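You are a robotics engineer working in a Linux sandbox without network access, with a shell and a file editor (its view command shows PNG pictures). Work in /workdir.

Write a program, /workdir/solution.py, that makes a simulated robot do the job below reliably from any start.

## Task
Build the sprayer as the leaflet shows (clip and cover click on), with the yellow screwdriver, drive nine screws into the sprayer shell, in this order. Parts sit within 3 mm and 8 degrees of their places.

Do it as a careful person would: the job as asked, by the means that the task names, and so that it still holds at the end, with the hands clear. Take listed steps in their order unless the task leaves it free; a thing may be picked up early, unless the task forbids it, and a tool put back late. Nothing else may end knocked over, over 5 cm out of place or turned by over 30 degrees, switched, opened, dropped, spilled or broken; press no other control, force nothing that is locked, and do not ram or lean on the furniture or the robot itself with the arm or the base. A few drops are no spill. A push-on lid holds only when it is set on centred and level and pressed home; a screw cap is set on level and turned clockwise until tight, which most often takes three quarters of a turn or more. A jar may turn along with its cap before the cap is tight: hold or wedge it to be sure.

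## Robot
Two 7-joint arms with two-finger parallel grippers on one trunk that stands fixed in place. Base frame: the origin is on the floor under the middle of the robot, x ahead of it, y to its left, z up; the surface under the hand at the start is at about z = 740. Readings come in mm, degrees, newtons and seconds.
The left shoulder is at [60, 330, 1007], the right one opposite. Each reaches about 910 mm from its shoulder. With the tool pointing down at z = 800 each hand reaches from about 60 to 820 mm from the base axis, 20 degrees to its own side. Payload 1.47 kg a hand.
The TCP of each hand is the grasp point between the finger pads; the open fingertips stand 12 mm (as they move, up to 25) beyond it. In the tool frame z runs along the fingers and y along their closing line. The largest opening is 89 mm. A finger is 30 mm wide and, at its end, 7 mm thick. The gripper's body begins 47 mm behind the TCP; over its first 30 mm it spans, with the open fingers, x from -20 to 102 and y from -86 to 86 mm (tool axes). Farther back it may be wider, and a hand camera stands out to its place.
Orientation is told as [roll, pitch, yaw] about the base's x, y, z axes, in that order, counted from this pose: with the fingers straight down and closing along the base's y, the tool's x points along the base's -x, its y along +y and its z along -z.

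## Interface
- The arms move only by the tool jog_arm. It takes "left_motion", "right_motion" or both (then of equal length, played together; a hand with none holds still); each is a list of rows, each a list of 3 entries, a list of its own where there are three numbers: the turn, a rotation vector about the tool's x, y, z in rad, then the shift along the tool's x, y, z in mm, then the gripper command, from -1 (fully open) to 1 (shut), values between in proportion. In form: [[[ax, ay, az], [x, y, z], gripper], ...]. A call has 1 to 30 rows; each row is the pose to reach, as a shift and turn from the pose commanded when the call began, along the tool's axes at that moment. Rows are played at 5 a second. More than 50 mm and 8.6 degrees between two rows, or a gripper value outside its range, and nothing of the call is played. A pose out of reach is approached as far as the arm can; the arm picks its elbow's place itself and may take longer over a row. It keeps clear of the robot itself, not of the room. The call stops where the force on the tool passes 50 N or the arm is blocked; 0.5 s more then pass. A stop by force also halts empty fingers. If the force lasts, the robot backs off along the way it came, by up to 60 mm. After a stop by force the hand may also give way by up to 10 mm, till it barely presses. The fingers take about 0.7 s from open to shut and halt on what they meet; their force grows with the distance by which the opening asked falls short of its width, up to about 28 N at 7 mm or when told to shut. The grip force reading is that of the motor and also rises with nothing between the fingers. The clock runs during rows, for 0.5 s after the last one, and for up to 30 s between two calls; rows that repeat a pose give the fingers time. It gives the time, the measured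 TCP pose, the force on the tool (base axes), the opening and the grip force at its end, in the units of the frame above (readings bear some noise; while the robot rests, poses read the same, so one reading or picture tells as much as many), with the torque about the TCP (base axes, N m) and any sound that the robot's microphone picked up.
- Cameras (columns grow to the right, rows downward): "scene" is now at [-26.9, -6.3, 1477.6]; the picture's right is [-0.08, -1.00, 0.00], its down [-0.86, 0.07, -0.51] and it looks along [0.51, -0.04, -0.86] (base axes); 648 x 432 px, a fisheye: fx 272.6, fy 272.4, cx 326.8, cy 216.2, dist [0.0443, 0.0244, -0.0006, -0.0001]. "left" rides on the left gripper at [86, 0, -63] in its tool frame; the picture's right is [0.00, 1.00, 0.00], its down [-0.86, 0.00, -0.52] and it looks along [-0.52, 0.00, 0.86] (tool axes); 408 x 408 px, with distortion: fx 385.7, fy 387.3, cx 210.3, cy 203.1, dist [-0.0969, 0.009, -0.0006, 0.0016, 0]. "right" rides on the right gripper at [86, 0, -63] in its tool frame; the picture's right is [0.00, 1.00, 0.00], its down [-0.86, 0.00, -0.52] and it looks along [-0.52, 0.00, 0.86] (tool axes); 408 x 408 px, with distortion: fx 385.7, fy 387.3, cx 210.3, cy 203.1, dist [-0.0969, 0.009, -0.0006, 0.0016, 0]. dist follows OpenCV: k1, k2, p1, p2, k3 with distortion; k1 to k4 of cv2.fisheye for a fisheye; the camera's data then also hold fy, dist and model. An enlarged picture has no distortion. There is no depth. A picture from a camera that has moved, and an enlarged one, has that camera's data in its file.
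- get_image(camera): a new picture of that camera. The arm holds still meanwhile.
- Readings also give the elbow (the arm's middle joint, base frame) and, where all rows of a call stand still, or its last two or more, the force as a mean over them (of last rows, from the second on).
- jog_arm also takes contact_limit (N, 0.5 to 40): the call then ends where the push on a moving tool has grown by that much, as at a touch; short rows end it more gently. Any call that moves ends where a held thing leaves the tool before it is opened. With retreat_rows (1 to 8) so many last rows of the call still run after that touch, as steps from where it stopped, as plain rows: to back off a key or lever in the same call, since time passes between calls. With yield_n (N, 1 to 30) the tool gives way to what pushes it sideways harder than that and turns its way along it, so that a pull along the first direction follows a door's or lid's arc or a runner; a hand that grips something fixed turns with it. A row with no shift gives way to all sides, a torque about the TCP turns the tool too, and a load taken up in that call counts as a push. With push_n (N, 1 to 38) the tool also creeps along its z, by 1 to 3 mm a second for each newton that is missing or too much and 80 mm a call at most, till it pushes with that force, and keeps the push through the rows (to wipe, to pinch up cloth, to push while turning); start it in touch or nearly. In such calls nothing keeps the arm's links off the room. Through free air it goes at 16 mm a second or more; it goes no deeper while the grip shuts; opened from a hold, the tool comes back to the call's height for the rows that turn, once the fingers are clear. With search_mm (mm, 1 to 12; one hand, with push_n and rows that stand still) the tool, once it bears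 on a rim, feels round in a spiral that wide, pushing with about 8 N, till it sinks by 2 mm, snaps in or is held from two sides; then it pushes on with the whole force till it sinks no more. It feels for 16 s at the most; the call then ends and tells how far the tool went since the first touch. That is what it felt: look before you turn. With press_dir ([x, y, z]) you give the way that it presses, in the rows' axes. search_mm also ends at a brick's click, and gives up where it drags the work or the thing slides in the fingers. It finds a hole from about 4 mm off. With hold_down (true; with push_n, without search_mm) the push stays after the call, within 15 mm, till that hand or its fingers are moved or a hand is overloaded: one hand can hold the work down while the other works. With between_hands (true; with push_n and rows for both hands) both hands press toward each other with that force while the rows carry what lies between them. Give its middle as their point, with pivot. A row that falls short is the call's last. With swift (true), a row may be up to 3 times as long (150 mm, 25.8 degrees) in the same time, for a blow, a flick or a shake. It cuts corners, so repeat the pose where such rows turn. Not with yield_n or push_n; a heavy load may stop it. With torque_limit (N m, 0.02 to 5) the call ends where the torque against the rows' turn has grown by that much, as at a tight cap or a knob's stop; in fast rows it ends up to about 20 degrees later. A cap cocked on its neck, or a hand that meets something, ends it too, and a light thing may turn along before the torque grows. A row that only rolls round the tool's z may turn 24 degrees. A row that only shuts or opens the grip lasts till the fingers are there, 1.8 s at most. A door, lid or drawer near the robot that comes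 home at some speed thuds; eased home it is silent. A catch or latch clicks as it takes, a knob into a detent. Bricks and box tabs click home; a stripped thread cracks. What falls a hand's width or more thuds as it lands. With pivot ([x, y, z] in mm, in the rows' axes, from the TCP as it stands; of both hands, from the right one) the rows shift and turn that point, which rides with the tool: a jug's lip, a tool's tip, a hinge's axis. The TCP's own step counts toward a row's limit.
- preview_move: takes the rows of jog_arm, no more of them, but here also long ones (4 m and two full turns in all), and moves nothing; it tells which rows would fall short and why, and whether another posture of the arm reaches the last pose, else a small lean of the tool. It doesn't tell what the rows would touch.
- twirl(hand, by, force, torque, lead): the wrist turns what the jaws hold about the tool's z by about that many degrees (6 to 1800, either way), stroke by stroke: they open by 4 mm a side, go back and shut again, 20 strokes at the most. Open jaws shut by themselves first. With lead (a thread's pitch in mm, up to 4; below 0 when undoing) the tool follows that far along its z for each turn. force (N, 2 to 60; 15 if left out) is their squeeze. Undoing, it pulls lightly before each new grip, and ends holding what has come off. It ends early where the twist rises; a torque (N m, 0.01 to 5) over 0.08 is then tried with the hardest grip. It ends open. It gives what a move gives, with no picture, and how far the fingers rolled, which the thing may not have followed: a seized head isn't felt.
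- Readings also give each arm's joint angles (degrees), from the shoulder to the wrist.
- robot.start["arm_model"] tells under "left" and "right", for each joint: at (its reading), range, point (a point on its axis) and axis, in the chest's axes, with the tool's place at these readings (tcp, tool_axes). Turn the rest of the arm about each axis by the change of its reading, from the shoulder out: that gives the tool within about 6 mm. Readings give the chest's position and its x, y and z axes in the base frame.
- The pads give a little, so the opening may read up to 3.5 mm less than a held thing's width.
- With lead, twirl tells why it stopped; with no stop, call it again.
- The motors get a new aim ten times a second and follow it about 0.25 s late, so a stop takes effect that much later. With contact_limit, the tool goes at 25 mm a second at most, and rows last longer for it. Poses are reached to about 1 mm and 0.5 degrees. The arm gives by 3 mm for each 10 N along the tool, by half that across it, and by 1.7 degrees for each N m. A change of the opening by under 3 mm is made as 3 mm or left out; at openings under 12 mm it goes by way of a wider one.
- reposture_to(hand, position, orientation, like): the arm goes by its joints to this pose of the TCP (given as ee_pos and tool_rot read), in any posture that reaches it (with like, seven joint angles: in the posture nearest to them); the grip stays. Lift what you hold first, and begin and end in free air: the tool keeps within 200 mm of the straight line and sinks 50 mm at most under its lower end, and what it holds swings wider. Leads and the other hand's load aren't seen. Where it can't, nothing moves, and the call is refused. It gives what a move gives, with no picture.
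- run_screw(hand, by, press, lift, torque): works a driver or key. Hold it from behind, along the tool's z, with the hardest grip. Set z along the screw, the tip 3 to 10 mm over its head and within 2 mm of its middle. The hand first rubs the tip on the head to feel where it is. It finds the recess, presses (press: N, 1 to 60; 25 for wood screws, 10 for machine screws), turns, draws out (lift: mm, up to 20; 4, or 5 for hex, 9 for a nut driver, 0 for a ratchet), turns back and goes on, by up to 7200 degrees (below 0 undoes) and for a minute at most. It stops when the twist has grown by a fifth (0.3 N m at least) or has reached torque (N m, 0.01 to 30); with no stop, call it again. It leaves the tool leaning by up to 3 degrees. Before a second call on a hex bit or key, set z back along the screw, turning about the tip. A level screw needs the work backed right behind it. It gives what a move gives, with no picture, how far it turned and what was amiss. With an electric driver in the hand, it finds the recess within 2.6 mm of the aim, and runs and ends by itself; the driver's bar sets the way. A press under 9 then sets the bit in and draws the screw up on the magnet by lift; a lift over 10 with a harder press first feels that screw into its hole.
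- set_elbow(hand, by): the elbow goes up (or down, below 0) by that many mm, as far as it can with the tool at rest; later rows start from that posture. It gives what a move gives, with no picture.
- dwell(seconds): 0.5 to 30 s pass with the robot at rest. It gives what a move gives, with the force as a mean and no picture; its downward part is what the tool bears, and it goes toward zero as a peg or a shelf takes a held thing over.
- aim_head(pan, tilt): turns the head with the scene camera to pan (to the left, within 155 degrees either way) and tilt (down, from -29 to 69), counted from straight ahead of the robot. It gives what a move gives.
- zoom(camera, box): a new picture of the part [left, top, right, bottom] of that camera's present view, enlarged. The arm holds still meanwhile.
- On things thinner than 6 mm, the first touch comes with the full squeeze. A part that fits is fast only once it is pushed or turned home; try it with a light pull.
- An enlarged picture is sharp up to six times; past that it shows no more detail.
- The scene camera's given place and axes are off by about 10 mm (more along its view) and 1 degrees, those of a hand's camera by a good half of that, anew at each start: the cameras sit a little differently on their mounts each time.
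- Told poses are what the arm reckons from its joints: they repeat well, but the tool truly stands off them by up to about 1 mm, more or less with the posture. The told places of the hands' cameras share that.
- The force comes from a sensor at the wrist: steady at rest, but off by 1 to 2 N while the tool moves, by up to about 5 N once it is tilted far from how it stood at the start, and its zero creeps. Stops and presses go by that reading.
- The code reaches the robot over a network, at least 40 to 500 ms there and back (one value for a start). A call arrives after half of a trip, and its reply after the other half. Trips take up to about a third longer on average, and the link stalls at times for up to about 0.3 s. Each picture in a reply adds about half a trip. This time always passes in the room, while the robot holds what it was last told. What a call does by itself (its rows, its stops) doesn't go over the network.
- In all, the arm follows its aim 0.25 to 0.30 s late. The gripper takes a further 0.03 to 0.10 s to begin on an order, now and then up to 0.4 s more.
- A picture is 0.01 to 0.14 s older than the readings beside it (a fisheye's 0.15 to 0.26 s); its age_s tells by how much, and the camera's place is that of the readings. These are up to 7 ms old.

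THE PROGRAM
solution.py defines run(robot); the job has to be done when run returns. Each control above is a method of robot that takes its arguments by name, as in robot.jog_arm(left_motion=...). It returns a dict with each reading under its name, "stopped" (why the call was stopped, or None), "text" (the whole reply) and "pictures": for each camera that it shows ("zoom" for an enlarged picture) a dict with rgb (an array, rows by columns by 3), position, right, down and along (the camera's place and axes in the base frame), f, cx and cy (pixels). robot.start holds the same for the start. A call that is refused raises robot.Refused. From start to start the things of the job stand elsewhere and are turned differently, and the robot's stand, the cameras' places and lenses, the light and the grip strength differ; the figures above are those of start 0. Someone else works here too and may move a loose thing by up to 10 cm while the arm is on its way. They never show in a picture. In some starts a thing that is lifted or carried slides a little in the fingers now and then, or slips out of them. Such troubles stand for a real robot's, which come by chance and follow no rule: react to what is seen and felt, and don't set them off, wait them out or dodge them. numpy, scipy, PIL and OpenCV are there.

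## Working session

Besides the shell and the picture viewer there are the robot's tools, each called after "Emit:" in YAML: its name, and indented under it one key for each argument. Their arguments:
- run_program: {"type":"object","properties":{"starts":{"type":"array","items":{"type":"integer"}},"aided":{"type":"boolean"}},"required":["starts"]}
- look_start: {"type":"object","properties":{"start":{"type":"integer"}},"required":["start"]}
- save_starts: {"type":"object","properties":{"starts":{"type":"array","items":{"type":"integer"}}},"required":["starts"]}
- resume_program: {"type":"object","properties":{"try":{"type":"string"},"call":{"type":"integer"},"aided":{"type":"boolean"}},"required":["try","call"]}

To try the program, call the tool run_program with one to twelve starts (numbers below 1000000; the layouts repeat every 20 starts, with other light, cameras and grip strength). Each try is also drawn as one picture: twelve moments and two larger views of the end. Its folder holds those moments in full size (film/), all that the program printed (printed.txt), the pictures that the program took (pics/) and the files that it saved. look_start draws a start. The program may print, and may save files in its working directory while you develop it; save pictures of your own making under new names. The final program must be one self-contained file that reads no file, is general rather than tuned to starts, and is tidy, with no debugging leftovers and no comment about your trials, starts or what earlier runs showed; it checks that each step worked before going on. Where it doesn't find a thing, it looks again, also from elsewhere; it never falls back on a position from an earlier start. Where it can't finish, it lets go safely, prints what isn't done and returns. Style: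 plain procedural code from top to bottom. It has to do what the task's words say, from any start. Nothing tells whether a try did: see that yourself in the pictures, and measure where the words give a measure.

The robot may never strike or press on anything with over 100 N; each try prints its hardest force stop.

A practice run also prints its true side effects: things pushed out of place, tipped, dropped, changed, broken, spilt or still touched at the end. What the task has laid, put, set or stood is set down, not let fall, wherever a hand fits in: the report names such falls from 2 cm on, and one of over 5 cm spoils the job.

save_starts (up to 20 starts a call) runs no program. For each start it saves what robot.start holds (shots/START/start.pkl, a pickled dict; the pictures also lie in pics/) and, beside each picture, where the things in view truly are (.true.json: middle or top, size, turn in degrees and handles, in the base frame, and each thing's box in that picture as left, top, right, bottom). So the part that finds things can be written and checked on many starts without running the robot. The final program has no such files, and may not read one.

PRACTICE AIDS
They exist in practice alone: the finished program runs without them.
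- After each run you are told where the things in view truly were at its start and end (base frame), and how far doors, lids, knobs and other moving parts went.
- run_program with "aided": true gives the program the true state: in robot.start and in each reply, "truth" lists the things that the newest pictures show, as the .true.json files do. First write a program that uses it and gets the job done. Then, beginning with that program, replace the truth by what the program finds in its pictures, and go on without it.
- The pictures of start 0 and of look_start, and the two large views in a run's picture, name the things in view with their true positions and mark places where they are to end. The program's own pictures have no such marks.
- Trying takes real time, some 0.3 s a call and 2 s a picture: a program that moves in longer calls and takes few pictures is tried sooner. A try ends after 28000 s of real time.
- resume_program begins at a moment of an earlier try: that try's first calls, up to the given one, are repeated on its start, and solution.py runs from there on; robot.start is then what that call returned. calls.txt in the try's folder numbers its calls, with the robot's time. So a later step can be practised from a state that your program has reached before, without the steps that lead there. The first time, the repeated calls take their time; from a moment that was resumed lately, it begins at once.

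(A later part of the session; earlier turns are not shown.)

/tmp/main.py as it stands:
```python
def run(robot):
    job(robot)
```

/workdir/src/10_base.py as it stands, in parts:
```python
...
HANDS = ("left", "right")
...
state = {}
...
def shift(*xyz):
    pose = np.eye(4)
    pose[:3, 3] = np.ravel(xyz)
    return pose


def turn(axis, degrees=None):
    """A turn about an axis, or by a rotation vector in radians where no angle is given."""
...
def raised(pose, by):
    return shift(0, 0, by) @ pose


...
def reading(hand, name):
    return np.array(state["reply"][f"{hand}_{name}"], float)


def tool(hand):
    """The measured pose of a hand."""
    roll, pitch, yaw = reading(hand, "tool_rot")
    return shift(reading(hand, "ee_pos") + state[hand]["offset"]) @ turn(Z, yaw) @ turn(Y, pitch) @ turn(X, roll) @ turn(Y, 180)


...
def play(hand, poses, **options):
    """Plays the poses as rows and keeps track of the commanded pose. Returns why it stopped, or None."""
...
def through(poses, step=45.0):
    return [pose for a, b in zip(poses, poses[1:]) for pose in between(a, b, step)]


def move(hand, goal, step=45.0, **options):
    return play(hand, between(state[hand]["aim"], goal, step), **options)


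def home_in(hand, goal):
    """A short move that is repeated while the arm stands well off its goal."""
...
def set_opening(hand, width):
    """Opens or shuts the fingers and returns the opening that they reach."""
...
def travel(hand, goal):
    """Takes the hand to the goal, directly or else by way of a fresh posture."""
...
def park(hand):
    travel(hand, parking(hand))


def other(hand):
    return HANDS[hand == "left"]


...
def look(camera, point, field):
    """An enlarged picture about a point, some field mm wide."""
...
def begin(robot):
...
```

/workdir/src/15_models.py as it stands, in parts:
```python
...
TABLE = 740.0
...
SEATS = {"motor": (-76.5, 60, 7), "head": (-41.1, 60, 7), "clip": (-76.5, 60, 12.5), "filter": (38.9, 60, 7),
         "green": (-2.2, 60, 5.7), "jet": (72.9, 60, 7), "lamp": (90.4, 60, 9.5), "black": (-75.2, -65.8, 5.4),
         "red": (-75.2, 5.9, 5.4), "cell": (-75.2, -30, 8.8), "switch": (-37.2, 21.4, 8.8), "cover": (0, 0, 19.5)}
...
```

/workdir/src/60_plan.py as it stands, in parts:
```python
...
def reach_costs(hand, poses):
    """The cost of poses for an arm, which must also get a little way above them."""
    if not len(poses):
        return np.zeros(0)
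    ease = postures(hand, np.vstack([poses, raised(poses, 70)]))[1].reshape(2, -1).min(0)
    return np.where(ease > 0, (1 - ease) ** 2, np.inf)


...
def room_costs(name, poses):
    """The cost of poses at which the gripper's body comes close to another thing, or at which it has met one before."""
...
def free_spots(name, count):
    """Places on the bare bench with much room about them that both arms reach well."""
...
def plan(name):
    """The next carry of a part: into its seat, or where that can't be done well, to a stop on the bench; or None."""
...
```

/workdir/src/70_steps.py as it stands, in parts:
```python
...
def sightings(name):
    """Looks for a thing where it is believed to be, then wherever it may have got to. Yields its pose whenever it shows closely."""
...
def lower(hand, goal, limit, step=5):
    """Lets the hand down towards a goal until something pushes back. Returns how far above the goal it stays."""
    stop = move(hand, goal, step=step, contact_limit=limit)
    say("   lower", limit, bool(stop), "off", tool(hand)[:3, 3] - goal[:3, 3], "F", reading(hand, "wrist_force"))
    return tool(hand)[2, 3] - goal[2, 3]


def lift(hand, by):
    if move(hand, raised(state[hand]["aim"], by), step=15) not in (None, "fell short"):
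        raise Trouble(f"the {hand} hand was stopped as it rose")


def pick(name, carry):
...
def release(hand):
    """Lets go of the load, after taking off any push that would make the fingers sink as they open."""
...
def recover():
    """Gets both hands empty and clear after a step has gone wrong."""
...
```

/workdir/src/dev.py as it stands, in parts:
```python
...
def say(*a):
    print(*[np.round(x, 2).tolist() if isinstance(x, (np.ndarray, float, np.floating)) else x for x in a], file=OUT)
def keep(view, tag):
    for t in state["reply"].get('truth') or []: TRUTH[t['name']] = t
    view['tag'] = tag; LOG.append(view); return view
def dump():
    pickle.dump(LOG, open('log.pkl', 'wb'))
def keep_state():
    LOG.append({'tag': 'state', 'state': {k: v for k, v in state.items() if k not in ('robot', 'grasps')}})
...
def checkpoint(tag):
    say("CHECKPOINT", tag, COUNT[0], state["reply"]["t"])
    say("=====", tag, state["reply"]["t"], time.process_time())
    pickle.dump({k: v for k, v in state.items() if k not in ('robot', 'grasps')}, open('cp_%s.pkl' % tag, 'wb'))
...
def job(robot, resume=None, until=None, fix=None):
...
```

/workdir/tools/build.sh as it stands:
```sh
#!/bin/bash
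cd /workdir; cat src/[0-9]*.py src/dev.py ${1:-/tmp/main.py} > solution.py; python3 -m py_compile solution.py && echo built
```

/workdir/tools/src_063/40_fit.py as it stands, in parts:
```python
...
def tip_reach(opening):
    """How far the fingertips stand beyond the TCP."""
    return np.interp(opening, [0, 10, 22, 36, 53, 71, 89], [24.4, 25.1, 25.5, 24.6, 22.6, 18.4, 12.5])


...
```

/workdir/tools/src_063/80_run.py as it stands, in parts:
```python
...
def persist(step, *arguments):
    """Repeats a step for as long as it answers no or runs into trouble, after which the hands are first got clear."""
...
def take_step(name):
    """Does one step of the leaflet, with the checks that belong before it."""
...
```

View /tmp/m.png

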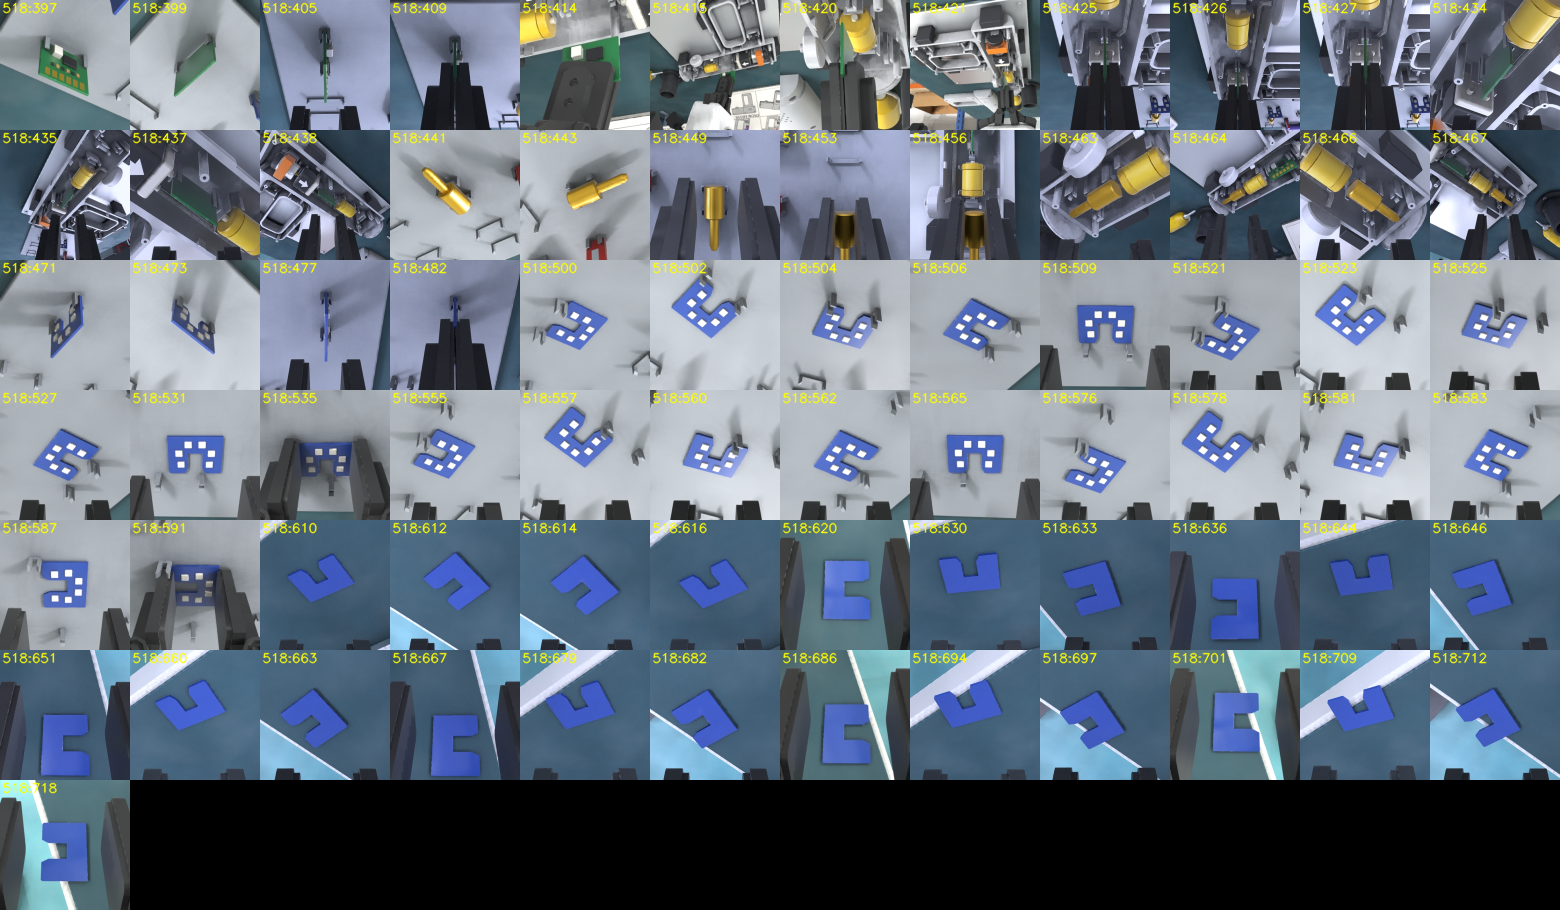

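```bash
cd /workdir; cat > /tmp/main3.py <<'E'
def run(robot):
    try:
        begin(robot); persist(calibrate); persist(take_stock)
        for name in ["shell", *SEATS]:
            checkpoint(name)
            if name == "lamp": break
            take_step(name); state["done"].append(name)
    finally:
        keep_state(); dump()
E
tools/build.sh /tmp/main3.py; grep -n "def tip_reach" -A32 src/*.py | cut -c1-190; sed -n 480,670p runs/067_start518/calls.txt | awk '{printf "%s:%s:%s ", $1,$2,substr($4,1,4)}'
```

```text
built
src/40_fit.py:28:def tip_reach(opening):
src/40_fit.py-29-    """How far the fingertips stand beyond the TCP."""
src/40_fit.py-30-    return np.interp(opening, [0, 10, 22, 36, 53, 71, 89], [24.4, 25.1, 25.5, 24.6, 22.6, 18.4, 12.5])
src/40_fit.py-31-
src/40_fit.py-32-
src/40_fit.py-33-FINGER = [block("black", (-15.6, 15.6), (-0.3, 7.5), (-40, 0.6)), block("black", (-15, 15), (0, 16), (-70, -10.5))]
src/40_fit.py-34-PALM = [block("light", (-22, 34), (-54, 54), (-185, -44))]
src/40_fit.py-35-
src/40_fit.py-36-
src/40_fit.py-37-def gripper_at(pose, opening):
src/40_fit.py-38-    """A gripper as bodies for casting rays."""
src/40_fit.py-39-    return [(PALM, pose)] + [(FINGER, pose @ turn(Z, half) @ shift(0, opening / 2, tip_reach(opening))) for half in (0, 180)]
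src/40_fit.py-40-
src/40_fit.py-41-
src/40_fit.py-42-def fingers_in(view):
src/40_fit.py-43-    """The grippers as they stood for a view, if they were near enough to matter."""
src/40_fit.py-44-    return [body for pose, opening in view["hands"].values() if view["camera"] != "scene" for body in gripper_at(pose, opening)]
src/40_fit.py-45-
src/40_fit.py-46-
src/40_fit.py-47-def outline(pieces, pose, view, others):
src/40_fit.py-48-    """Points on a model's edges that a view shows, the way across each edge, and the colours on its two sides."""
src/40_fit.py-49-    eye = view["pose"][:3, 3]
src/40_fit.py-50-    point, along, first, second = (np.vstack([piece["rim"] for piece in pieces]) @ pose[:3, :3].T).transpose(1, 0, 2)
src/40_fit.py-51-    ray = point + pose[:3, 3] - eye
src/40_fit.py-52-    front = np.array([(ray * first).sum(1) < 0, (ray * second).sum(1) < 0])
src/40_fit.py-53-    across = np.cross(ray / np.linalg.norm(ray, axis=1, keepdims=True), along)
src/40_fit.py-54-    length = np.linalg.norm(across, axis=1)
src/40_fit.py-55-    keep = ((front[0] != front[1]) | front[0] & ((first * second).sum(1) < 0.45)) & (length > 0.3)
src/40_fit.py-56-    pixel = project(view, eye + ray)
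src/40_fit.py-57-    keep &= ((pixel > 4) & (pixel < np.array(view["rgb"].shape[1::-1]) - 5)).all(1)
src/40_fit.py-58-    ray, across, out = ray[keep], across[keep] / length[keep, None], (first + second)[keep]
src/40_fit.py-59-    rays = np.vstack([ray + 0.03 * out, ray - 0.35 * across, ray + 0.35 * across])
src/40_fit.py-60-    depth, colour, normal = (np.array(np.split(a, 3)) for a in cast([(pieces, pose)] + others, eye, rays))
480:895.2:jog_ 481:895.5:zoom 482:896.7:jog_ 483:898.7:jog_ 484:900.0:jog_ 485:900.3:zoom 486:901.7:jog_ 487:902.9:jog_ 488:904.2:jog_ 489:905.3:jog_ 490:906.3:jog_ 491:908.5:repo 492:913.5:jog_ 493:915.3:jog_ 494:915.6:zoom 495:916.0:zoom 496:916.4:zoom 497:916.9:zoom 498:917.3:zoom 499:917.8:zoom 500:918.2:zoom 501:918.7:zoom 502:919.1:zoom 503:919.6:zoom 504:924.4:jog_ 505:924.7:zoom 506:929.4:jog_ 507:929.7:zoom 508:943.9:jog_ 509:944.3:zoom 510:948.1:jog_ 511:948.4:zoom 512:963.6:jog_ 513:966.3:jog_ 514:966.6:zoom 515:967.8:jog_ 516:969.9:jog_ 517:971.4:jog_ 518:973.0:jog_ 519:974.0:jog_ 520:975.1:jog_ 521:977.2:repo 522:982.2:jog_ 523:984.1:jog_ 524:988.5:jog_ 525:988.7:zoom 526:992.6:jog_ 527:992.9:zoom 528:1008.0:jog_ 529:1008.2:zoom 530:1012.0:jog_ 531:1012.3:zoom 532:1027.7:jog_ 533:1032.6:jog_ 534:1035.1:jog_ 535:1035.4:zoom 536:1036.7:jog_ 537:1038.7:jog_ 538:1039.9:jog_ 539:1040.3:zoom 540:1041.7:jog_ 541:1044.8:jog_ 542:1046.0:jog_ 543:1047.3:jog_ 544:1051.3:jog_ 545:1052.4:jog_ 546:1052.7:zoom 547:1053.2:zoom 548:1053.7:zoom 549:1054.1:zoom 550:1054.5:zoom 551:1055.0:zoom 552:1055.4:zoom 553:1055.9:zoom 554:1056.4:zoom 555:1056.8:zoom 556:1061.5:jog_ 557:1061.9:zoom 558:1066.5:jog_ 559:1066.7:zoom 560:1069.0:jog_ 561:1069.2:zoom 562:1073.1:jog_ 563:1073.4:zoom 564:1090.1:jog_ 565:1091.6:jog_ 566:1095.4:jog_ 567:1095.7:zoom 568:1097.0:jog_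 569:1099.0:jog_ 570:1100.2:jog_ 571:1101.5:jog_ 572:1102.5:jog_ 573:1103.7:jog_ 574:1107.4:repo 575:1111.4:jog_ 576:1114.6:jog_ 577:1114.9:zoom 578:1118.8:jog_ 579:1119.1:zoom 580:1135.1:jog_ 581:1137.8:jog_ 582:1138.1:zoom 583:1139.3:jog_ 584:1141.4:jog_ 585:1142.8:jog_ 586:1144.1:jog_ 587:1145.2:jog_ 588:1148.3:jog_ 589:1152.2:jog_ 590:1152.5:zoom 591:1157.1:jog_ 592:1157.4:zoom 593:1173.4:jog_ 594:1178.3:jog_ 595:1179.7:jog_ 596:1180.1:zoom 597:1181.3:jog_ 598:1183.4:jog_ 599:1184.6:jog_ 600:1185.9:jog_ 601:1186.9:jog_ 602:1191.9:jog_ 603:1193.9:jog_ 604:1197.3:jog_ 605:1197.6:zoom 606:1200.1:repo 607:1203.8:jog_ 608:1204.1:zoom 609:1219.7:jog_ 610:1224.5:jog_ 611:1225.6:jog_ 612:1225.9:zoom 613:1227.2:jog_ 614:1229.2:jog_ 615:1230.7:jog_ 616:1232.3:jog_ 617:1233.3:jog_ 618:1234.4:jog_ 619:1236.3:repo 620:1241.5:jog_ 621:1243.7:jog_ 622:1247.2:jog_ 623:1247.5:zoom 624:1249.9:repo 625:1253.5:jog_ 626:1253.9:zoom 627:1281.4:jog_ 628:1282.6:jog_ 629:1286.7:jog_ 630:1287.0:zoom 631:1288.2:jog_ 632:1290.2:jog_ 633:1291.7:jog_ 634:1293.1:jog_ 635:1294.2:jog_ 636:1298.1:jog_ 637:1302.2:jog_ 638:1302.5:zoom 639:1307.2:jog_ 640:1307.5:zoom 641:1325.2:jog_ 642:1326.4:jog_ 643:1330.5:jog_ 644:1330.7:zoom 645:1332.0:jog_ 646:1334.0:jog_ 647:1335.7:jog_ 648:1336.9:jog_ 649:1338.0:jog_ 650:1342.0:jog_ 651:1345.4:jog_ 652:1345.7:zoom 653:1347.7:repo 654:1351.6:jog_ 655:1351.8:zoom 656:1368.8:jog_ 657:1370.3:jog_ 658:1376.5:jog_ 659:1378.0:jog_ 660:1378.4:zoom 661:1379.6:jog_ 662:1381.5:jog_ 663:1383.0:jog_ 664:1384.2:jog_ 665:1385.3:jog_ 666:1390.3:jog_ 667:1391.8:jog_ 
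```

Emit:
run_program:
  starts: [518]

```text
start 518: the program ran to its end; ended at 715 s after 407 calls; force stops 0; side effects: none; picture: runs/068_start518/film.png
truly, at the start (base frame, mm): pump motor middle [617.0, 243.0, 760.0], turned -93.0 degrees; pump head middle [747.0, -12.0, 753.0], turned 107.0 degrees; green circuit board middle [632.0, 108.0, 763.0], turned -83.0 degrees; line filter middle [551.0, 235.0, 758.0], turned -93.0 degrees; brass jet middle [560.0, 165.0, 755.0], turned 98.0 degrees; blue lamp board middle [568.0, 96.0, 761.0], turned -83.0 degrees; red contact middle [509.0, 183.0, 762.0], turned -83.0 degrees; black contact middle [459.0, 177.0, 762.0], turned -83.0 degrees; sprayer cell middle [476.0, 236.0, 757.0], turned -83.0 degrees; teal micro switch middle [563.0, 303.0, 750.0], turned 177.0 degrees; orange motor clip middle [805.0, 5.0, 746.0], turned -161.0 degrees; sprayer cover middle [496.0, -409.0, 753.0], turned -89.0 degrees; yellow screwdriver middle [656.0, -373.0, 757.0], turned -2.0 degrees; sprayer shell middle [603.0, -100.0, 771.0], turned -90.0 degrees; grey parts board middle [549.0, 166.0, 749.0], turned -83.0 degrees
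truly, at the end (base frame, mm): pump motor middle [663.0, -23.0, 778.0], turned -75.0 degrees; pump head middle [663.0, -59.0, 778.0], turned -90.0 degrees; green circuit board middle [661.0, -98.0, 777.0], turned -90.0 degrees; line filter middle [663.0, -139.0, 778.0], turned -76.0 degrees; brass jet middle [662.0, -184.0, 778.0], turned 176.0 degrees; blue lamp board middle [568.0, 96.0, 761.0], turned -83.0 degrees; red contact middle [509.0, 183.0, 762.0], turned -83.0 degrees; black contact middle [459.0, 177.0, 762.0], turned -83.0 degrees; sprayer cell middle [476.0, 236.0, 757.0], turned -83.0 degrees; teal micro switch middle [563.0, 303.0, 750.0], turned 177.0 degrees; orange motor clip middle [663.0, -23.0, 784.0], turned -90.0 degrees; sprayer cover middle [496.0, -409.0, 753.0], turned -89.0 degrees; yellow screwdriver middle [656.0, -373.0, 757.0], turned -2.0 degrees; sprayer shell middle [603.0, -100.0, 771.0], turned -90.0 degrees; grey parts board middle [549.0, 166.0, 749.0], turned -83.0 degrees; leaflet middle [955.0, 33.0, 873.0], turned -92.0 degrees
```

```bash
cd /workdir; cat > /tmp/main2.py <<'E'
def run(robot):
    def fix():
        state["things"].pop("lamp"); state["cradled"].discard("lamp")
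        state["lost"]["lamp"] = np.array([568., 96, 790]) if robot.start["t"] < 900 else np.array([420., -60, 790])
    job(robot, '/workdir/runs/068_start518/cp_lamp.pkl', until="lamp", fix=fix)
E
tools/build.sh /tmp/main2.py; grep -n "def finger_points" -B1 -A60 src/50_bench.py | cut -c1-170
```

```text
built
143-
144:def finger_points(width, opening):
145-    """Points about the room that the fingers sweep between two openings, counted from the middle of their tips."""
146-    rim = [(x, 0) for x in np.linspace(0, 11.5, 6)] + [(13.3, -0.5), (14.5, -1.7)] + [(15, -z) for z in np.arange(3.5, 36, 2.6)]
147-    step = [(x, -11) for x in (0, 2.7, 5.4, 8)] + [(8, -z) for z in np.arange(14, 36, 3)]
148-    outer = opening / 2 + 7
149-    half = [(x, y, z) for x, z in rim for y in np.linspace(width / 2 + 1, outer, 6)]
150-    half += [(x, outer + y, z) for x, z in step for y in (2.2, 4.4, 6.5)]
151-    return np.vstack([np.array(half) * [a, b, 1] for a in (-1, 1) for b in (-1, 1)])
152-
153-
154-def body_points(opening):
155-    """Points on the gripper behind its fingers, on its camera and on the wrist, in the tool's frame."""
156-    knuckle, link = opening / 2 + 18, min(opening / 2 + 50, 86)
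157-    return np.vstack([skin(*box, 11) for box in (
158-        ((-15, 15), (-knuckle, knuckle), (-16, -36)), ((-8, 8), (-link, link), (-36, -50)), ((-22, 34), (-54, 54), (-44, -82)),
159-        ((-58, 39), (-54, 54), (-82, -185)), ((76, 113), (-14, 14), (-65, -100)), ((-58, 58), (-58, 58), (-185, -300)))])
160-
161-
162-def headroom(poses, points, without=(), margin=7):
163-    """For each pose, how far the points that ride with it stay above everything that is within a margin of them."""
164-    poses = np.array(poses).reshape(-1, 4, 4)
165-    low, high = poses[:, :2, 3].min(0), poses[:, :2, 3].max(0)
166-    return clearance(widened(heights((low + high) / 2, (high - low).max() / 2 + 330, 3, without), margin), poses, points)
167-
168-
169-def room_for(hand, poses, margin=7):
170-    """The headroom of a hand as it is now, with its fingers and its load."""
171-    opening = float(reading(hand, "gripper_width"))
172-    points = [body_points(opening), finger_points(opening, opening)[::9] + [0, 0, 25]]
173-    if state[hand]["load"]:
174-        corners = corners_of(SHAPES[state[hand]["load"]["name"]])
175-        points.append(apply(inverse(state[hand]["load"]["hold"]), skin(*zip(corners.min(0), corners.max(0)), 10)))
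176-    return headroom(poses, np.vstack(points), (), margin) - (state[hand]["load"] or {}).get("sag", 0)
177-
178-
179-def neighbours(name, pose):
180-    """The pieces of other things that may hide a thing at a pose, as bodies for casting rays."""
181-    bodies = []
182-    for thing, where in state["things"].items():
183-        middle, reach = apply(inverse(where), pose[:3, 3]), span(name) / 2 + 20
184-        pieces = [piece for piece in SHAPES[thing] if thing != name and (
185-            np.abs(np.clip(middle, piece["corners"].min(0), piece["corners"].max(0)) - middle)[:2] < reach).all()]
186-        bodies += [(pieces, where)] if pieces else []
187-    return bodies
188-
189-
190-def support_level(point):
191-    """The height of what a thing at this point would lie on."""
192-    levels = [TABLE]
193-    for name in {"board", "nest"} & set(state["things"]):
194-        pose, corners = state["things"][name], SHAPES[name][0]["corners"]
195-        local = apply(inverse(pose), point)[:2]
196-        if (local > corners.min(0)[:2]).all() and (local < corners.max(0)[:2]).all():
197-            levels.append(apply(pose, corners)[:, 2].max())
198-    return max(levels)
199-
200-
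201-def unrolled(name, pose):
202-    """The same pose of a round thing, turned about its own axis so that its z is up as far as can be."""
203-    if name not in ROLL_AXES or abs(pose[2, :3] @ ROLL_AXES[name]) > 0.9:
204-        return pose
```

Emit:
resume_program:
  try: "067_start518"
  call: 545
  aided: true

```text
start 518: the program ran to its end; ended at 1490 s after 153 calls; force stops 0; side effects: none; picture: runs/069_start518/film.png
truly, at the start (base frame, mm): pump motor middle [617.0, 243.0, 760.0], turned -93.0 degrees; pump head middle [747.0, -12.0, 753.0], turned 107.0 degrees; green circuit board middle [632.0, 108.0, 763.0], turned -83.0 degrees; line filter middle [551.0, 235.0, 758.0], turned -93.0 degrees; brass jet middle [560.0, 165.0, 755.0], turned 98.0 degrees; blue lamp board middle [568.0, 96.0, 761.0], turned -83.0 degrees; red contact middle [509.0, 183.0, 762.0], turned -83.0 degrees; black contact middle [459.0, 177.0, 762.0], turned -83.0 degrees; sprayer cell middle [476.0, 236.0, 757.0], turned -83.0 degrees; teal micro switch middle [563.0, 303.0, 750.0], turned 177.0 degrees; orange motor clip middle [805.0, 5.0, 746.0], turned -161.0 degrees; sprayer cover middle [496.0, -409.0, 753.0], turned -89.0 degrees; yellow screwdriver middle [656.0, -373.0, 757.0], turned -2.0 degrees; sprayer shell middle [603.0, -100.0, 771.0], turned -90.0 degrees; grey parts board middle [549.0, 166.0, 749.0], turned -83.0 degrees
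truly, at the end (base frame, mm): pump motor middle [663.0, -23.0, 778.0], turned -59.0 degrees; pump head middle [663.0, -59.0, 778.0], turned -90.0 degrees; green circuit board middle [661.0, -98.0, 777.0], turned -90.0 degrees; line filter middle [664.0, -139.0, 778.0], turned -59.0 degrees; brass jet middle [465.0, 116.0, 762.0], turned -63.0 degrees; blue lamp board middle [552.0, 158.0, 757.0], turned 126.0 degrees; red contact middle [475.0, 49.0, 763.0], turned -58.0 degrees; black contact middle [503.0, 37.0, 765.0], turned 78.0 degrees; sprayer cell middle [468.0, 28.0, 771.0], turned 68.0 degrees; teal micro switch middle [563.0, 303.0, 750.0], turned 177.0 degrees; orange motor clip middle [663.0, -23.0, 784.0], turned -89.0 degrees; sprayer cover middle [496.0, -409.0, 753.0], turned -89.0 degrees; yellow screwdriver middle [656.0, -373.0, 757.0], turned -2.0 degrees; sprayer shell middle [603.0, -100.0, 771.0], turned -90.0 degrees
```

```bash
cd /workdir; cut -c1-260 runs/069_start518/out.txt | head -120
```

```text
CHECKPOINT lamp 0 1052.3
===== lamp 1052.3 0.77
  spots lamp scene [[559.49, 152.7, 754.08], [544.68, 169.53, 762.49]] near [420.0, -60.0, 790.0]
   tumbled 1.81 against 1.03
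inspect lamp left 1.76 [554.05, 156.96, 757.03] [125.96, -84.6, -87.88] moved [7.51, 97.71] ground [0.0, 0.0] ('TRUE', [554.0, 157.0, 757.0], 126.0, 90)
reposture left [64.5, 31.3, -52.0, 106.1, 29.4, 56.8, -19.8] [19.56, 21.19, 0.01, 107.22, 0.02, 51.54, -0.39] [575.95, 146.56, 862.49]
   -> [19.5, 21.0, 0.1, 107.2, -0.1, 51.7, 0.0] (np.float64(0.3441650916244791), np.float64(0.28408367280227204))
inspect lamp left 1.84 [554.09, 157.38, 757.04] [126.39, -84.73, -88.34] moved [0.42, 0.13] ground [0.0, 0.0] ('TRUE', [554.0, 157.0, 757.0], 126.0, 90)
 plan lamp left False 7.69 32 0.0 hold [19.17, 0.0, 16.92] [-0.57, 0.0, -0.82] tool z [0.68, 0.46, -0.57] goal [569.21, 96.26, 761.01] [-0.0, 0.0, 1.0]
  hover 1.92 [-0.41, -0.35, -0.0] 0.0
    home [-0.08, 0.45, -0.21] 0.21
   lower 5 True off [-0.22, -0.95, 10.11] F [0.8, 0.8, 1.2]
TROUBLE the fingers met something beside the lamp 1104.5 
reposture left [42.0, -65.6, -43.3, 131.9, -39.4, 102.2, -79.5] [-35.65, -36.8, 0.04, 135.99, 0.46, 80.8, -125.87] [299.29, 499.19, 1048.14]
   -> [-33.1, -36.8, -1.8, 135.9, -0.7, 80.9, -124.7] (np.float64(0.8854548863153361), np.float64(0.1489968886083229))
inspect lamp left 1.8 [554.01, 157.66, 756.85] [126.67, -84.71, -88.59] moved [0.34, 0.04] ground [0.0, 0.0] ('TRUE', [554.0, 157.0, 757.0], 126.0, 90)
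 plan lamp left False 7.77 32 0.0 hold [20.97, 0.0, 13.68] [-0.77, 0.0, -0.64] tool z [0.55, 0.34, -0.76] goal [569.21, 96.26, 761.01] [-0.0, 0.0, 1.0]
  hover 1.89 [-0.36, 0.23, 0.0] 0.0
    home [-0.67, 0.43, -0.12] 0.18
   lower 5 True off [-0.03, -0.33, 10.42] F [0.5, 1.0, 0.2]
TROUBLE the fingers met something beside the lamp 1135.8 
inspect lamp left 1.67 [553.93, 157.48, 757.28] [125.26, -84.87, -87.23] moved [0.47, 0.21] ground [0.0, 0.0] ('TRUE', [554.0, 157.0, 757.0], 126.0, 90)
 plan lamp left False 9.68 32 0.0 hold [19.17, 0.0, 16.92] [-0.57, 0.0, -0.82] tool z [0.67, 0.46, -0.57] goal [569.21, 96.26, 761.01] [-0.0, 0.0, 1.0]
  hover 1.92 [-0.33, -0.29, -0.0] 0.0
    home [-0.21, 0.19, 0.07] 0.28
   lower 5 True off [-0.49, -0.69, 9.73] F [0.4, 1.0, 0.5]
TROUBLE the fingers met something beside the lamp 1162.4 
reposture left [153.2, -43.1, -111.9, 104.0, -52.6, 74.0, -39.8] [31.85, 21.29, -4.73, 107.62, -11.72, 55.47, -65.42] [547.12, 118.8, 858.56]
   -> [30.5, 21.3, -3.2, 107.4, -12.5, 56.0, -64.8] (np.float64(0.659015423822018), np.float64(0.23141582808581165))
inspect lamp left 1.73 [553.77, 157.15, 756.44] [125.76, -84.67, -87.71] moved [0.92, 0.21] ground [0.0, 0.0] ('TRUE', [554.0, 157.0, 757.0], 126.0, 90)
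 plan lamp left False 9.78 32 0.0 hold [20.97, 0.0, 13.68] [-0.77, 0.0, -0.64] tool z [0.55, 0.34, -0.77] goal [569.21, 96.26, 761.01] [-0.0, 0.0, 1.0]
  hover 1.89 [1.14, 1.34, 0.0] 0.0
    home [-0.3, 0.16, -0.21] 0.3
   lower 5 True off [-0.4, -0.36, 10.81] F [1.4, 1.2, -1.0]
TROUBLE the fingers met something beside the lamp 1193.7 
inspect lamp left 1.85 [553.84, 157.5, 757.03] [124.73, -84.81, -86.62] moved [0.69, 0.19] ground [0.0, 0.0] ('TRUE', [553.0, 157.0, 757.0], 126.0, 90)
 plan lamp left False 11.68 32 0.0 hold [19.17, 0.0, 16.92] [-0.57, 0.0, -0.82] tool z [0.67, 0.46, -0.58] goal [569.21, 96.26, 761.01] [-0.0, 0.0, 1.0]
  hover 1.92 [-0.76, -0.69, -0.0] 0.0
    home [-0.11, 0.02, -0.57] 0.19
   lower 5 True off [0.01, -0.52, 9.57] F [0.5, 1.0, 0.3]
TROUBLE the fingers met something beside the lamp 1218.7 
reposture left [113.7, 63.5, -77.0, 136.4, 21.3, 16.6, 73.9] [58.1, 14.96, -22.0, 130.14, -76.81, 47.19, 140.14] [538.62, 147.88, 861.75]
   -> [57.9, 14.8, -21.6, 130.1, -76.6, 47.7, 140.1] (np.float64(0.2333005481265327), np.float64(0.18283250164369982))
reposture left [154.4, -41.2, -113.8, 104.4, -51.2, 72.9, -40.6] [32.06, 21.22, -4.82, 107.72, -11.96, 55.46, -65.29] [546.68, 118.58, 858.74]
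   -> [31.1, 21.1, -3.6, 107.7, -12.4, 55.6, -65.1] (np.float64(0.6671711877635839), np.float64(0.14708778303597142))
   tumbled 1.54 against 1.54
inspect lamp left 1.54 [553.19, 157.84, 756.11] [127.43, -84.64, -89.34] moved [1.18, 0.31] ground [0.0, 0.0] ('TRUE', [553.0, 157.0, 757.0], 126.0, 90)
 plan lamp left False 11.84 32 0.0 hold [20.97, 0.0, 13.68] [-0.77, 0.0, -0.64] tool z [0.55, 0.34, -0.76] goal [569.21, 96.26, 761.01] [-0.0, 0.0, 1.0]
  hover 1.81 [1.49, 1.13, 0.0] 0.0
    home [0.13, 0.21, -0.68] 0.17
   lower 5 True off [0.17, -0.91, 11.48] F [1.4, 1.0, -0.5]
TROUBLE the fingers met something beside the lamp 1262.8 
inspect lamp left 1.84 [553.51, 157.27, 757.1] [125.39, -84.58, -87.25] moved [1.18, 0.21] ground [0.0, 0.0] ('TRUE', [553.0, 157.0, 757.0], 126.0, 90)
 plan lamp left False 13.69 32 0.0 hold [19.17, 0.0, 16.92] [-0.57, 0.0, -0.82] tool z [0.68, 0.46, -0.57] goal [569.21, 96.26, 761.01] [-0.0, 0.0, 1.0]
  hover 1.91 [-0.73, -0.51, -0.0] 0.0
    home [0.44, 0.31, 0.58] 0.33
   lower 5 True off [0.06, -1.11, 9.72] F [1.1, 0.9, 0.3]
TROUBLE the fingers met something beside the lamp 1287.5 
reposture left [113.9, 63.8, -77.0, 136.5, 23.2, 16.6, 72.2] [58.0, 14.76, -21.96, 130.32, -77.03, 47.03, 140.27] [538.32, 147.97, 862.01]
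   -> [57.5, 14.5, -21.4, 130.2, -76.5, 47.4, 139.7] (np.float64(0.37515082939365385), np.float64(0.357224931497001))
reposture left [154.6, -41.1, -114.0, 104.1, -50.7, 72.9, -40.7] [32.02, 21.17, -4.78, 107.72, -11.85, 55.49, -65.34] [546.5, 118.24, 859.17]
   -> [30.8, 20.9, -3.3, 108.0, -12.4, 55.4, -64.7] (np.float64(0.34583194960157265), np.float64(0.348633170250351))
inspect lamp left 1.73 [552.99, 157.32, 756.4] [126.16, -84.65, -87.99] moved [0.87, 0.1] ground [0.0, 0.0] ('TRUE', [553.0, 157.0, 757.0], 126.0, 90)
 plan lamp left False 13.77 32 0.0 hold [20.97, 0.0, 13.68] [-0.77, 0.0, -0.64] tool z [0.55, 0.34, -0.76] goal [569.21, 96.26, 761.01] [-0.0, 0.0, 1.0]
  hover 1.88 [0.5, 1.03, 0.0] 0.0
    home [0.19, -0.6, -0.26] 0.24
   lower 5 True off [-0.39, -0.5, 10.96] F [1.1, 1.5, -1.1]
TROUBLE the fingers met something beside the lamp 1322.8 
inspect lamp left 1.78 [553.33, 157.39, 757.36] [124.86, -84.78, -86.64] moved [1.02, 0.19] ground [0.0, 0.0] ('TRUE', [553.0, 157.0, 757.0], 126.0, 90)
 plan lamp left False 15.68 32 0.0 hold [19.17, 0.0, 16.92] [-0.57, 0.0, -0.82] tool z [0.67, 0.46, -0.58] goal [569.21, 96.26, 761.01] [-0.0, 0.0, 1.0]
  hover 1.91 [-0.79, -0.23, -0.0] 0.0
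    home [0.06, -0.16, 0.06] 0.2
   lower 5 True off [0.14, -0.14, 9.34] F [-0.5, 0.8, 1.3]
TROUBLE the fingers met something beside the lamp 1355.9 
reposture left [113.8, 63.4, -76.9, 136.6, 21.5, 16.5, 73.4] [58.07, 14.86, -21.96, 130.26, -76.88, 47.18, 140.1] [538.14, 148.08, 861.74]
   -> [57.3, 14.3, -21.1, 130.5, -77.1, 47.5, 140.2] (np.float64(0.7456854809391065), np.float64(0.155014117922552))
reposture left [154.3, -41.2, -113.8, 104.2, -50.9, 72.8, -40.9] [32.0, 21.12, -4.77, 107.75, -11.84, 55.47, -65.41] [546.45, 118.38, 859.3]
   -> [30.7, 21.0, -3.2, 107.7, -12.7, 55.9, -64.9] (np.float64(0.49835556970850364), np.float64(0.3518193183277141))
inspect lamp left 1.72 [552.86, 157.75, 756.48] [126.39, -84.56, -88.23] moved [1.06, 0.27] ground [0.0, 0.0] ('TRUE', [553.0, 158.0, 757.0], 126.0, 90)
 plan lamp left False 15.78 32 0.0 hold [20.97, 0.0, 13.68] [-0.77, 0.0, -0.64] tool z [0.55, 0.34, -0.76] goal [569.21, 96.26, 761.01] [-0.0, 0.0, 1.0]
  hover 1.89 [0.48, 0.61, 0.0] 0.0
    home [0.12, -0.17, 0.41] 0.26
   lower 5 True off [-0.32, -0.43, 10.79] F [0.5, 1.0, 0.1]
TROUBLE the fingers met something beside the lamp 1399.3 
inspect lamp left 1.81 [552.92, 157.6, 757.31] [123.64, -84.73, -85.45] moved [0.84, 0.31] ground [0.0, 0.0] ('TRUE', [553.0, 158.0, 757.0], 126.0, 90)
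 plan lamp left False 17.68 32 0.0 hold [19.17, 0.0, 16.92] [-0.57, 0.0, -0.82] tool z [0.67, 0.46, -0.58] goal [569.21, 96.26, 761.01] [-0.0, 0.0, 1.0]
  hover 1.93 [-0.58, -0.72, -0.0] 0.0
    home [0.38, -0.39, 0.24] 0.25
   lower 5 True off [-0.08, -0.61, 9.36] F [0.4, 0.6, 0.5]
TROUBLE the fingers met something beside the lamp 1432.0 
reposture left [114.0, 64.5, -76.9, 136.4, 24.6, 16.9, 71.2] [58.01, 14.8, -21.93, 130.29, -76.83, 47.12, 140.07] [538.01, 148.17, 861.75]
   -> [56.6, 14.4, -20.3, 130.4, -77.0, 47.8, 140.1] (np.float64(0.546849713366632), np.float64(0.11767923868872149))
reposture left [154.2, -41.1, -113.7, 104.3, -50.5, 72.9, -41.0] [31.97, 21.03, -4.75, 107.84, -11.8, 55.51, -65.42] [545.95, 118.64, 859.5]
   -> [30.8, 20.9, -3.3, 107.9, -12.6, 55.7, -65.0] (np.float64(0.322289864938973), np.float64(0.3010822879804175))
   tumbled 1.59 against 1.59
inspect lamp left 1.59 [552.59, 157.67, 756.25] [126.73, -84.62, -88.56] moved [1.11, 0.31] ground [0.0, 0.0] ('TRUE', [552.0, 158.0, 757.0], 126.0, 90)
 plan lamp left False 17.8 32 0.0 hold [20.97, 0.0, 13.68] [-0.77, 0.0, -0.64] tool z [0.55, 0.34, -0.76] goal [569.21, 96.26, 761.01] [-0.0, 0.0, 1.0]
  hover 1.87 [1.44, 1.22, 0.0] 0.0
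    home [-0.19, 0.74, -0.42] 0.08
   lower 5 True off [0.39, -0.14, 10.92] F [-0.2, 1.2, 1.2]
TROUBLE the fingers met something beside the lamp 1485.6 
FAILED the fingers met something beside the lamp
DONE ['jet'] 1489.9 137.55
```

View /workdir/runs/069_start518/film.png

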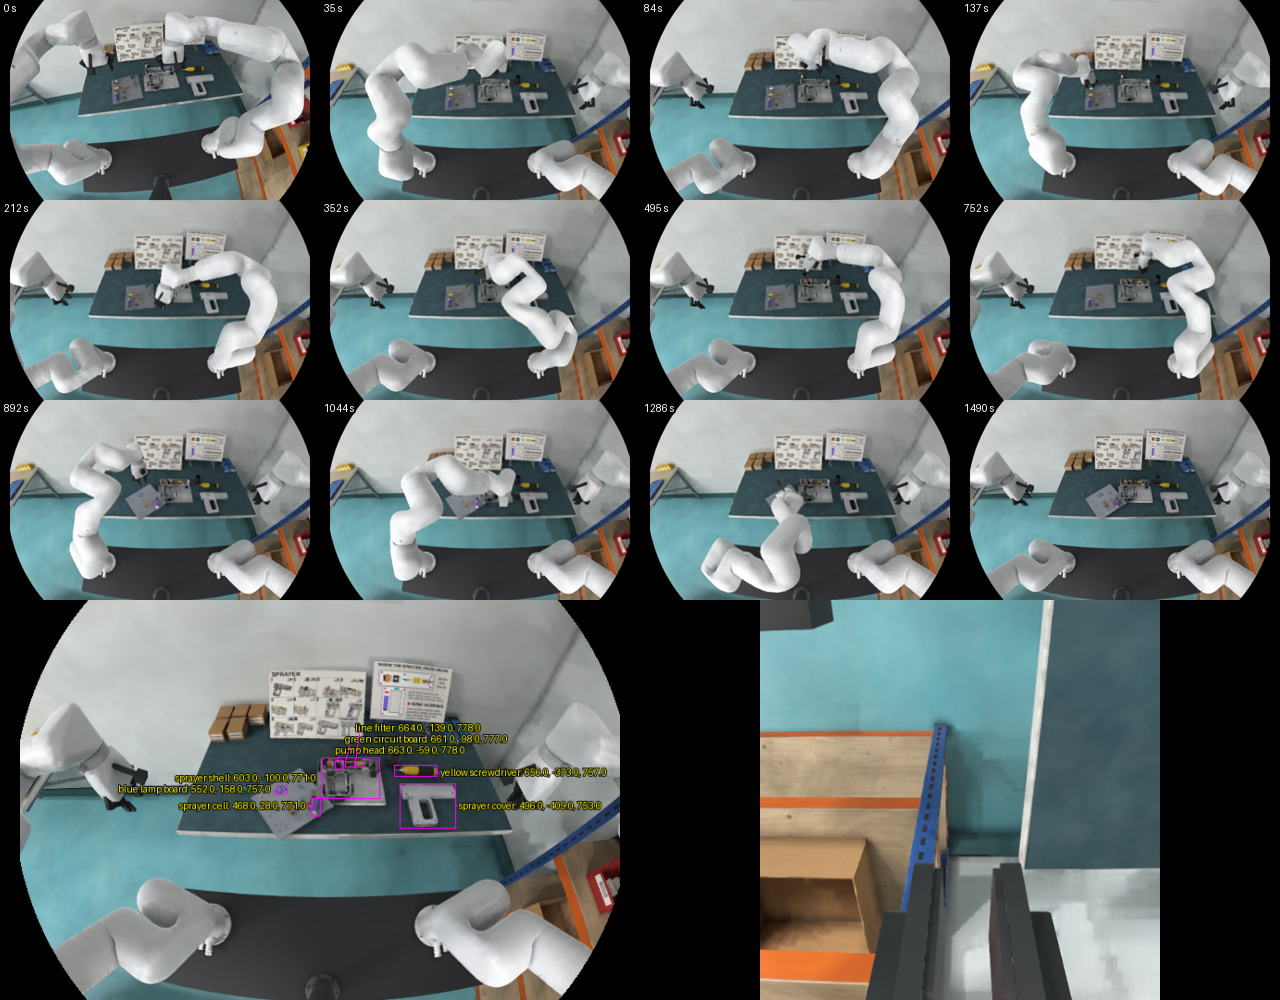

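```bash
cd /workdir; grep -A9 -E "^ plan (lamp|green) .* (32|26|34|30) [0-9.]+ hold" runs/0[0-5]*/out.txt runs/06[0-8]*/out.txt 2>/dev/null | grep -E "plan|width|lower 5|TROUBLE|glance" | sed 's/runs\///; s/\/out.txt//' | cut -c1-200 | tail -120
```

```text
(no output)
```

```bash
cd /workdir; ls runs | tr '\n' ' ' | cut -c1-1500; echo; ls runs/*/out.txt | wc -l; grep -lE "^ plan (lamp|green) \w+ \w+ [0-9.]+ (32|26|34|30) " runs/*/out.txt runs/*/printed.txt; grep -hE "width [0-9.]+ (32|26|34|30) " runs/*/out.txt runs/*/printed.txt | awk '{print $3}' | sort | uniq -c; grep -n "def resting" -A14 src/*.py; grep -n "def clearance" -B22 -A10 src/50_bench.py
```

```text
002_start0 003_start0 004_start1 004_start12 004_start14 004_start17 004_start19 004_start2 004_start3 004_start4 004_start7 004_start9 005_start0 006_start0 007_start0 008_start11 008_start17 009_start0 009_start1 009_start18 010_start7 011_start0 012_start0 013_start21 013_start22 013_start23 013_start24 013_start25 013_start26 013_start27 013_start28 013_start29 013_start30 014_start0 015_start0 016_start0 017_start0 018_start0 019_start0 020_start0 021_start0 021_start2 021_start3 021_start4 021_start5 021_start6 022_start0 023_start3 024_start0 025_start0 026_start0 026_start2 026_start4 026_start5 026_start6 027_start0 028_start2 028_start4 028_start5 028_start6 028_start7 028_start8 029_start6 030_start1 031_start1 032_start1 032_start9 033_start1 034_start1 034_start10 034_start3 034_start9 035_start11 035_start12 036_start10 036_start13 036_start14 036_start15 036_start16 036_start17 036_start18 036_start19 036_start3 037_start15 037_start20 037_start33 037_start35 037_start36 037_start37 037_start39 037_start50 038_start41 038_start42 038_start43 038_start44 038_start45 038_start46 038_start47 038_start48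 038_start49 038_start51 039_start52 039_start53 039_start54 039_start55 039_start56 039_start57 039_start58 039_start59 039_start60 039_start61 039_start62 039_start68 040_start54 041_start66 041_start67 041_start72 041_start74 041_start77 041_start79 041_start81 041_start88 042_start100 042_start101 042_start102 042_start103 042_start104 042_start105 042_start106 

156
runs/069_start518/out.txt
    117 26
    101 30
    121 34
src/45_search.py:57:def resting(name, lie, point, level):
src/45_search.py-58-    """The pose of a thing that lies in the given way on a level."""
src/45_search.py-59-    return shift(np.array([point[0], point[1], level - (corners_of(SHAPES[name]) @ lie[2, :3]).min()]) - lie[:3, 3]) @ lie
src/45_search.py-60-
src/45_search.py-61-
src/45_search.py-62-def search(name, view, point, reach, poses, others=()):
src/45_search.py-63-    """Slides each pose over a view by up to reach mm from the point. Returns (match, pose) pairs."""
src/45_search.py-64-    density = np.clip(36 / span(name), 0.35, 1.3)
src/45_search.py-65-    small = cut_out(view, point, 2 * reach + 1.6 * span(name) + 12, density)
src/45_search.py-66-    maps, found = colour_maps(SHAPES[name], small), []
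src/45_search.py-67-    for pose in poses:
src/45_search.py-68-        pose = shift(on_level(small, project(small, point), pose[2, 3]) - pose[:3, 3]) @ pose
src/45_search.py-69-        match, slide = colour_match(SHAPES[name], pose, small, maps, int(reach * density), others)
src/45_search.py-70-        found.append((match, shift(on_level(small, project(small, pose[:3, 3]) + slide, pose[2, 3]) - pose[:3, 3]) @ pose))
src/45_search.py-71-    return found
104-    """A map about a point of how high things stand: the grid, its corner and its cell."""
105-    count, corner = int(2 * reach / cell), centre[:2] - reach
106-    grid = np.full((count, count), TABLE, np.float32)
107-    tops = [apply(pose, piece["corners"]) for name, pose in state["things"].items() if name not in without
108-            for piece in SHAPES[name]]
109-    for corners in sorted(tops, key=lambda corners: corners[:, 2].max()):
110-        fill(grid, (corners[:, :2] - corner) / cell, corners[:, 2].max())
111-    into = np.column_stack([np.eye(2) * MAP_CELL / cell, ((MAP_CORNER - corner) / cell)[::-1]])
112-    return np.maximum(grid, cv2.warpAffine(state["tall"], into, (count, count), borderMode=cv2.BORDER_REPLICATE)), corner, cell
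113-
114-
115-def widened(chart, by):
116-    size = 2 * int(round(by / chart[2])) + 1
117-    return cv2.dilate(chart[0], cv2.getStructuringElement(cv2.MORPH_ELLIPSE, (size, size))), *chart[1:]
118-
119-
120-def height_at(chart, points):
121-    grid, corner, cell = chart
122-    index = np.clip((points[..., :2] - corner) / cell + 0.5, 0, len(grid) - 1).astype(int)
123-    return grid[index[..., 0], index[..., 1]]
124-
125-
126:def clearance(chart, poses, points):
127-    """For each pose, how far above the map the lowest of the points that ride with it stays."""
128-    out = []
129-    for first in range(0, len(poses), 500):
130-        some = poses[first:first + 500].astype(np.float32)
131-        placed = points.astype(np.float32) @ some[:, :3, :3].transpose(0, 2, 1) + some[:, None, :3, 3]
132-        out.append((placed[..., 2] - height_at(chart, placed)).min(1))
133-    return np.concatenate(out + [[]])
134-
135-
136-def skin(xs, ys, zs, step):
```

```bash
cd /workdir; cat > /tmp/main4.py <<'E'
def lay_flat(name, tip):
    next(sightings(name))
    carry = plan(name); hand = carry["hand"]
    pick(name, carry)
    spot = free_spots(name, 1)[0]
    here = state[hand]["aim"]
    goal = shift(*spot, TABLE + 75) @ shift(-here[:3, 3]) @ here @ turn(X, tip)
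    travel(hand, goal)
    lower(hand, raised(goal, -60), 3)
    release(hand)
    state["things"].pop(name); state["lost"][name] = np.array([*spot, TABLE])
    recover()

def trial(name, axis, width, lean, push):
    pose = next(sightings(name))
    say("POSE", name, pose[:3, 3], pose[2, :3])
    y = pose[:3, :3] @ axis; y[2] = 0; y /= np.linalg.norm(y)
    options = []
    for s in (1, -1):
        for l in (lean, -lean):
            f = np.eye(4); f[:3, :3] = np.array([np.cross(s * y, -Z), s * y, -Z]).T
            f = f @ turn(Y, l)
            low = np.array([-11.5 * np.sign(l) if False else 11.5 * np.sign(-f[2, 0]) * (l != 0), 0, tip_reach(width) - 3.5])
            t = shift(pose[0, 3], pose[1, 3], TABLE + 3.5) @ f @ shift(-low)
            for hand in HANDS:
                options.append((reach_costs(hand, t[None])[0] + room_costs(name, t[None])[0], hand, t))
    cost, hand, t = min(options, key=lambda o: o[0])
    if not np.isfinite(cost):
        say("RESULT", name, width, lean, push, "unreachable"); return
    park(other(hand)); set_opening(hand, width + 7)
    travel(hand, raised(t, 40)); home_in(hand, raised(t, 12))
    high = lower(hand, raised(t, -5), 5) - 5
    if push:
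        play(hand, [state[hand]["aim"]] * 4, push_n=push, press_dir=(-tool(hand)[2, :3]).tolist(), hold_down=True) if False else move(hand, raised(state[hand]["aim"], -0.3 * push))
    f0, z0 = reading(hand, "wrist_force"), tool(hand)[2, 3] - t[2, 3]
    w = set_opening(hand, 0)
    f1, z1 = reading(hand, "wrist_force"), tool(hand)[2, 3] - t[2, 3]
    keep(look(hand, pose[:3, 3], 70), "closed")
    s1 = move(hand, raised(t, 25), step=15); w1 = float(reading(hand, "gripper_width"))
    keep(look(hand, pose[:3, 3] + [0, 0, 25], 70), "lifted")
    up = raised(t, 45)
    s2 = play(hand, through([raised(t, 25), up, shift(0, 60, 0) @ up, up @ turn(Y, 20 * np.sign(t[2, 0] + 1e-6) * -1), up, raised(t, 10)])); w2 = float(reading(hand, "gripper_width"))
    keep(look(hand, pose[:3, 3] + [0, 0, 10], 70), "moved")
    say("RESULT", name, hand, width, "lean", lean, "push", push, "high", high, z0, z1, "F", f0[2], f1[2], "w", w, w1, w2, s1, s2, "up", pose[2, :3])
    home_in(hand, raised(t, 10)); lower(hand, raised(t, -3), 3.5)
    set_opening(hand, width + 7); lift(hand, 50)

def run(robot):
    try:
        begin(robot); persist(calibrate); persist(take_stock)
        odd = int(robot.start["left_ee_pos"][0] * 10) % 2
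        for name, axes in (("lamp", ((Y, 32), (Z, 26))), ("green", ((X, 34), (Z, 30)))):
            lay_flat(name, 35 if odd else -35)
            for lean, push, k in ((0, 0, 0), (30, 0, 0), (30, 0, 1), (30, 6, 0), (45, 6, 0), (30, 6, 1), (15, 6, 0), (45, 0, 0), (0, 6, 1), (30, 12, 0)):
                try:
                    trial(name, *axes[k], lean, push)
                except Trouble as e:
                    say("RESULT trouble", e); recover()
    finally:
        keep_state(); dump()
E
tools/build.sh /tmp/main4.py
```

```text
built
```

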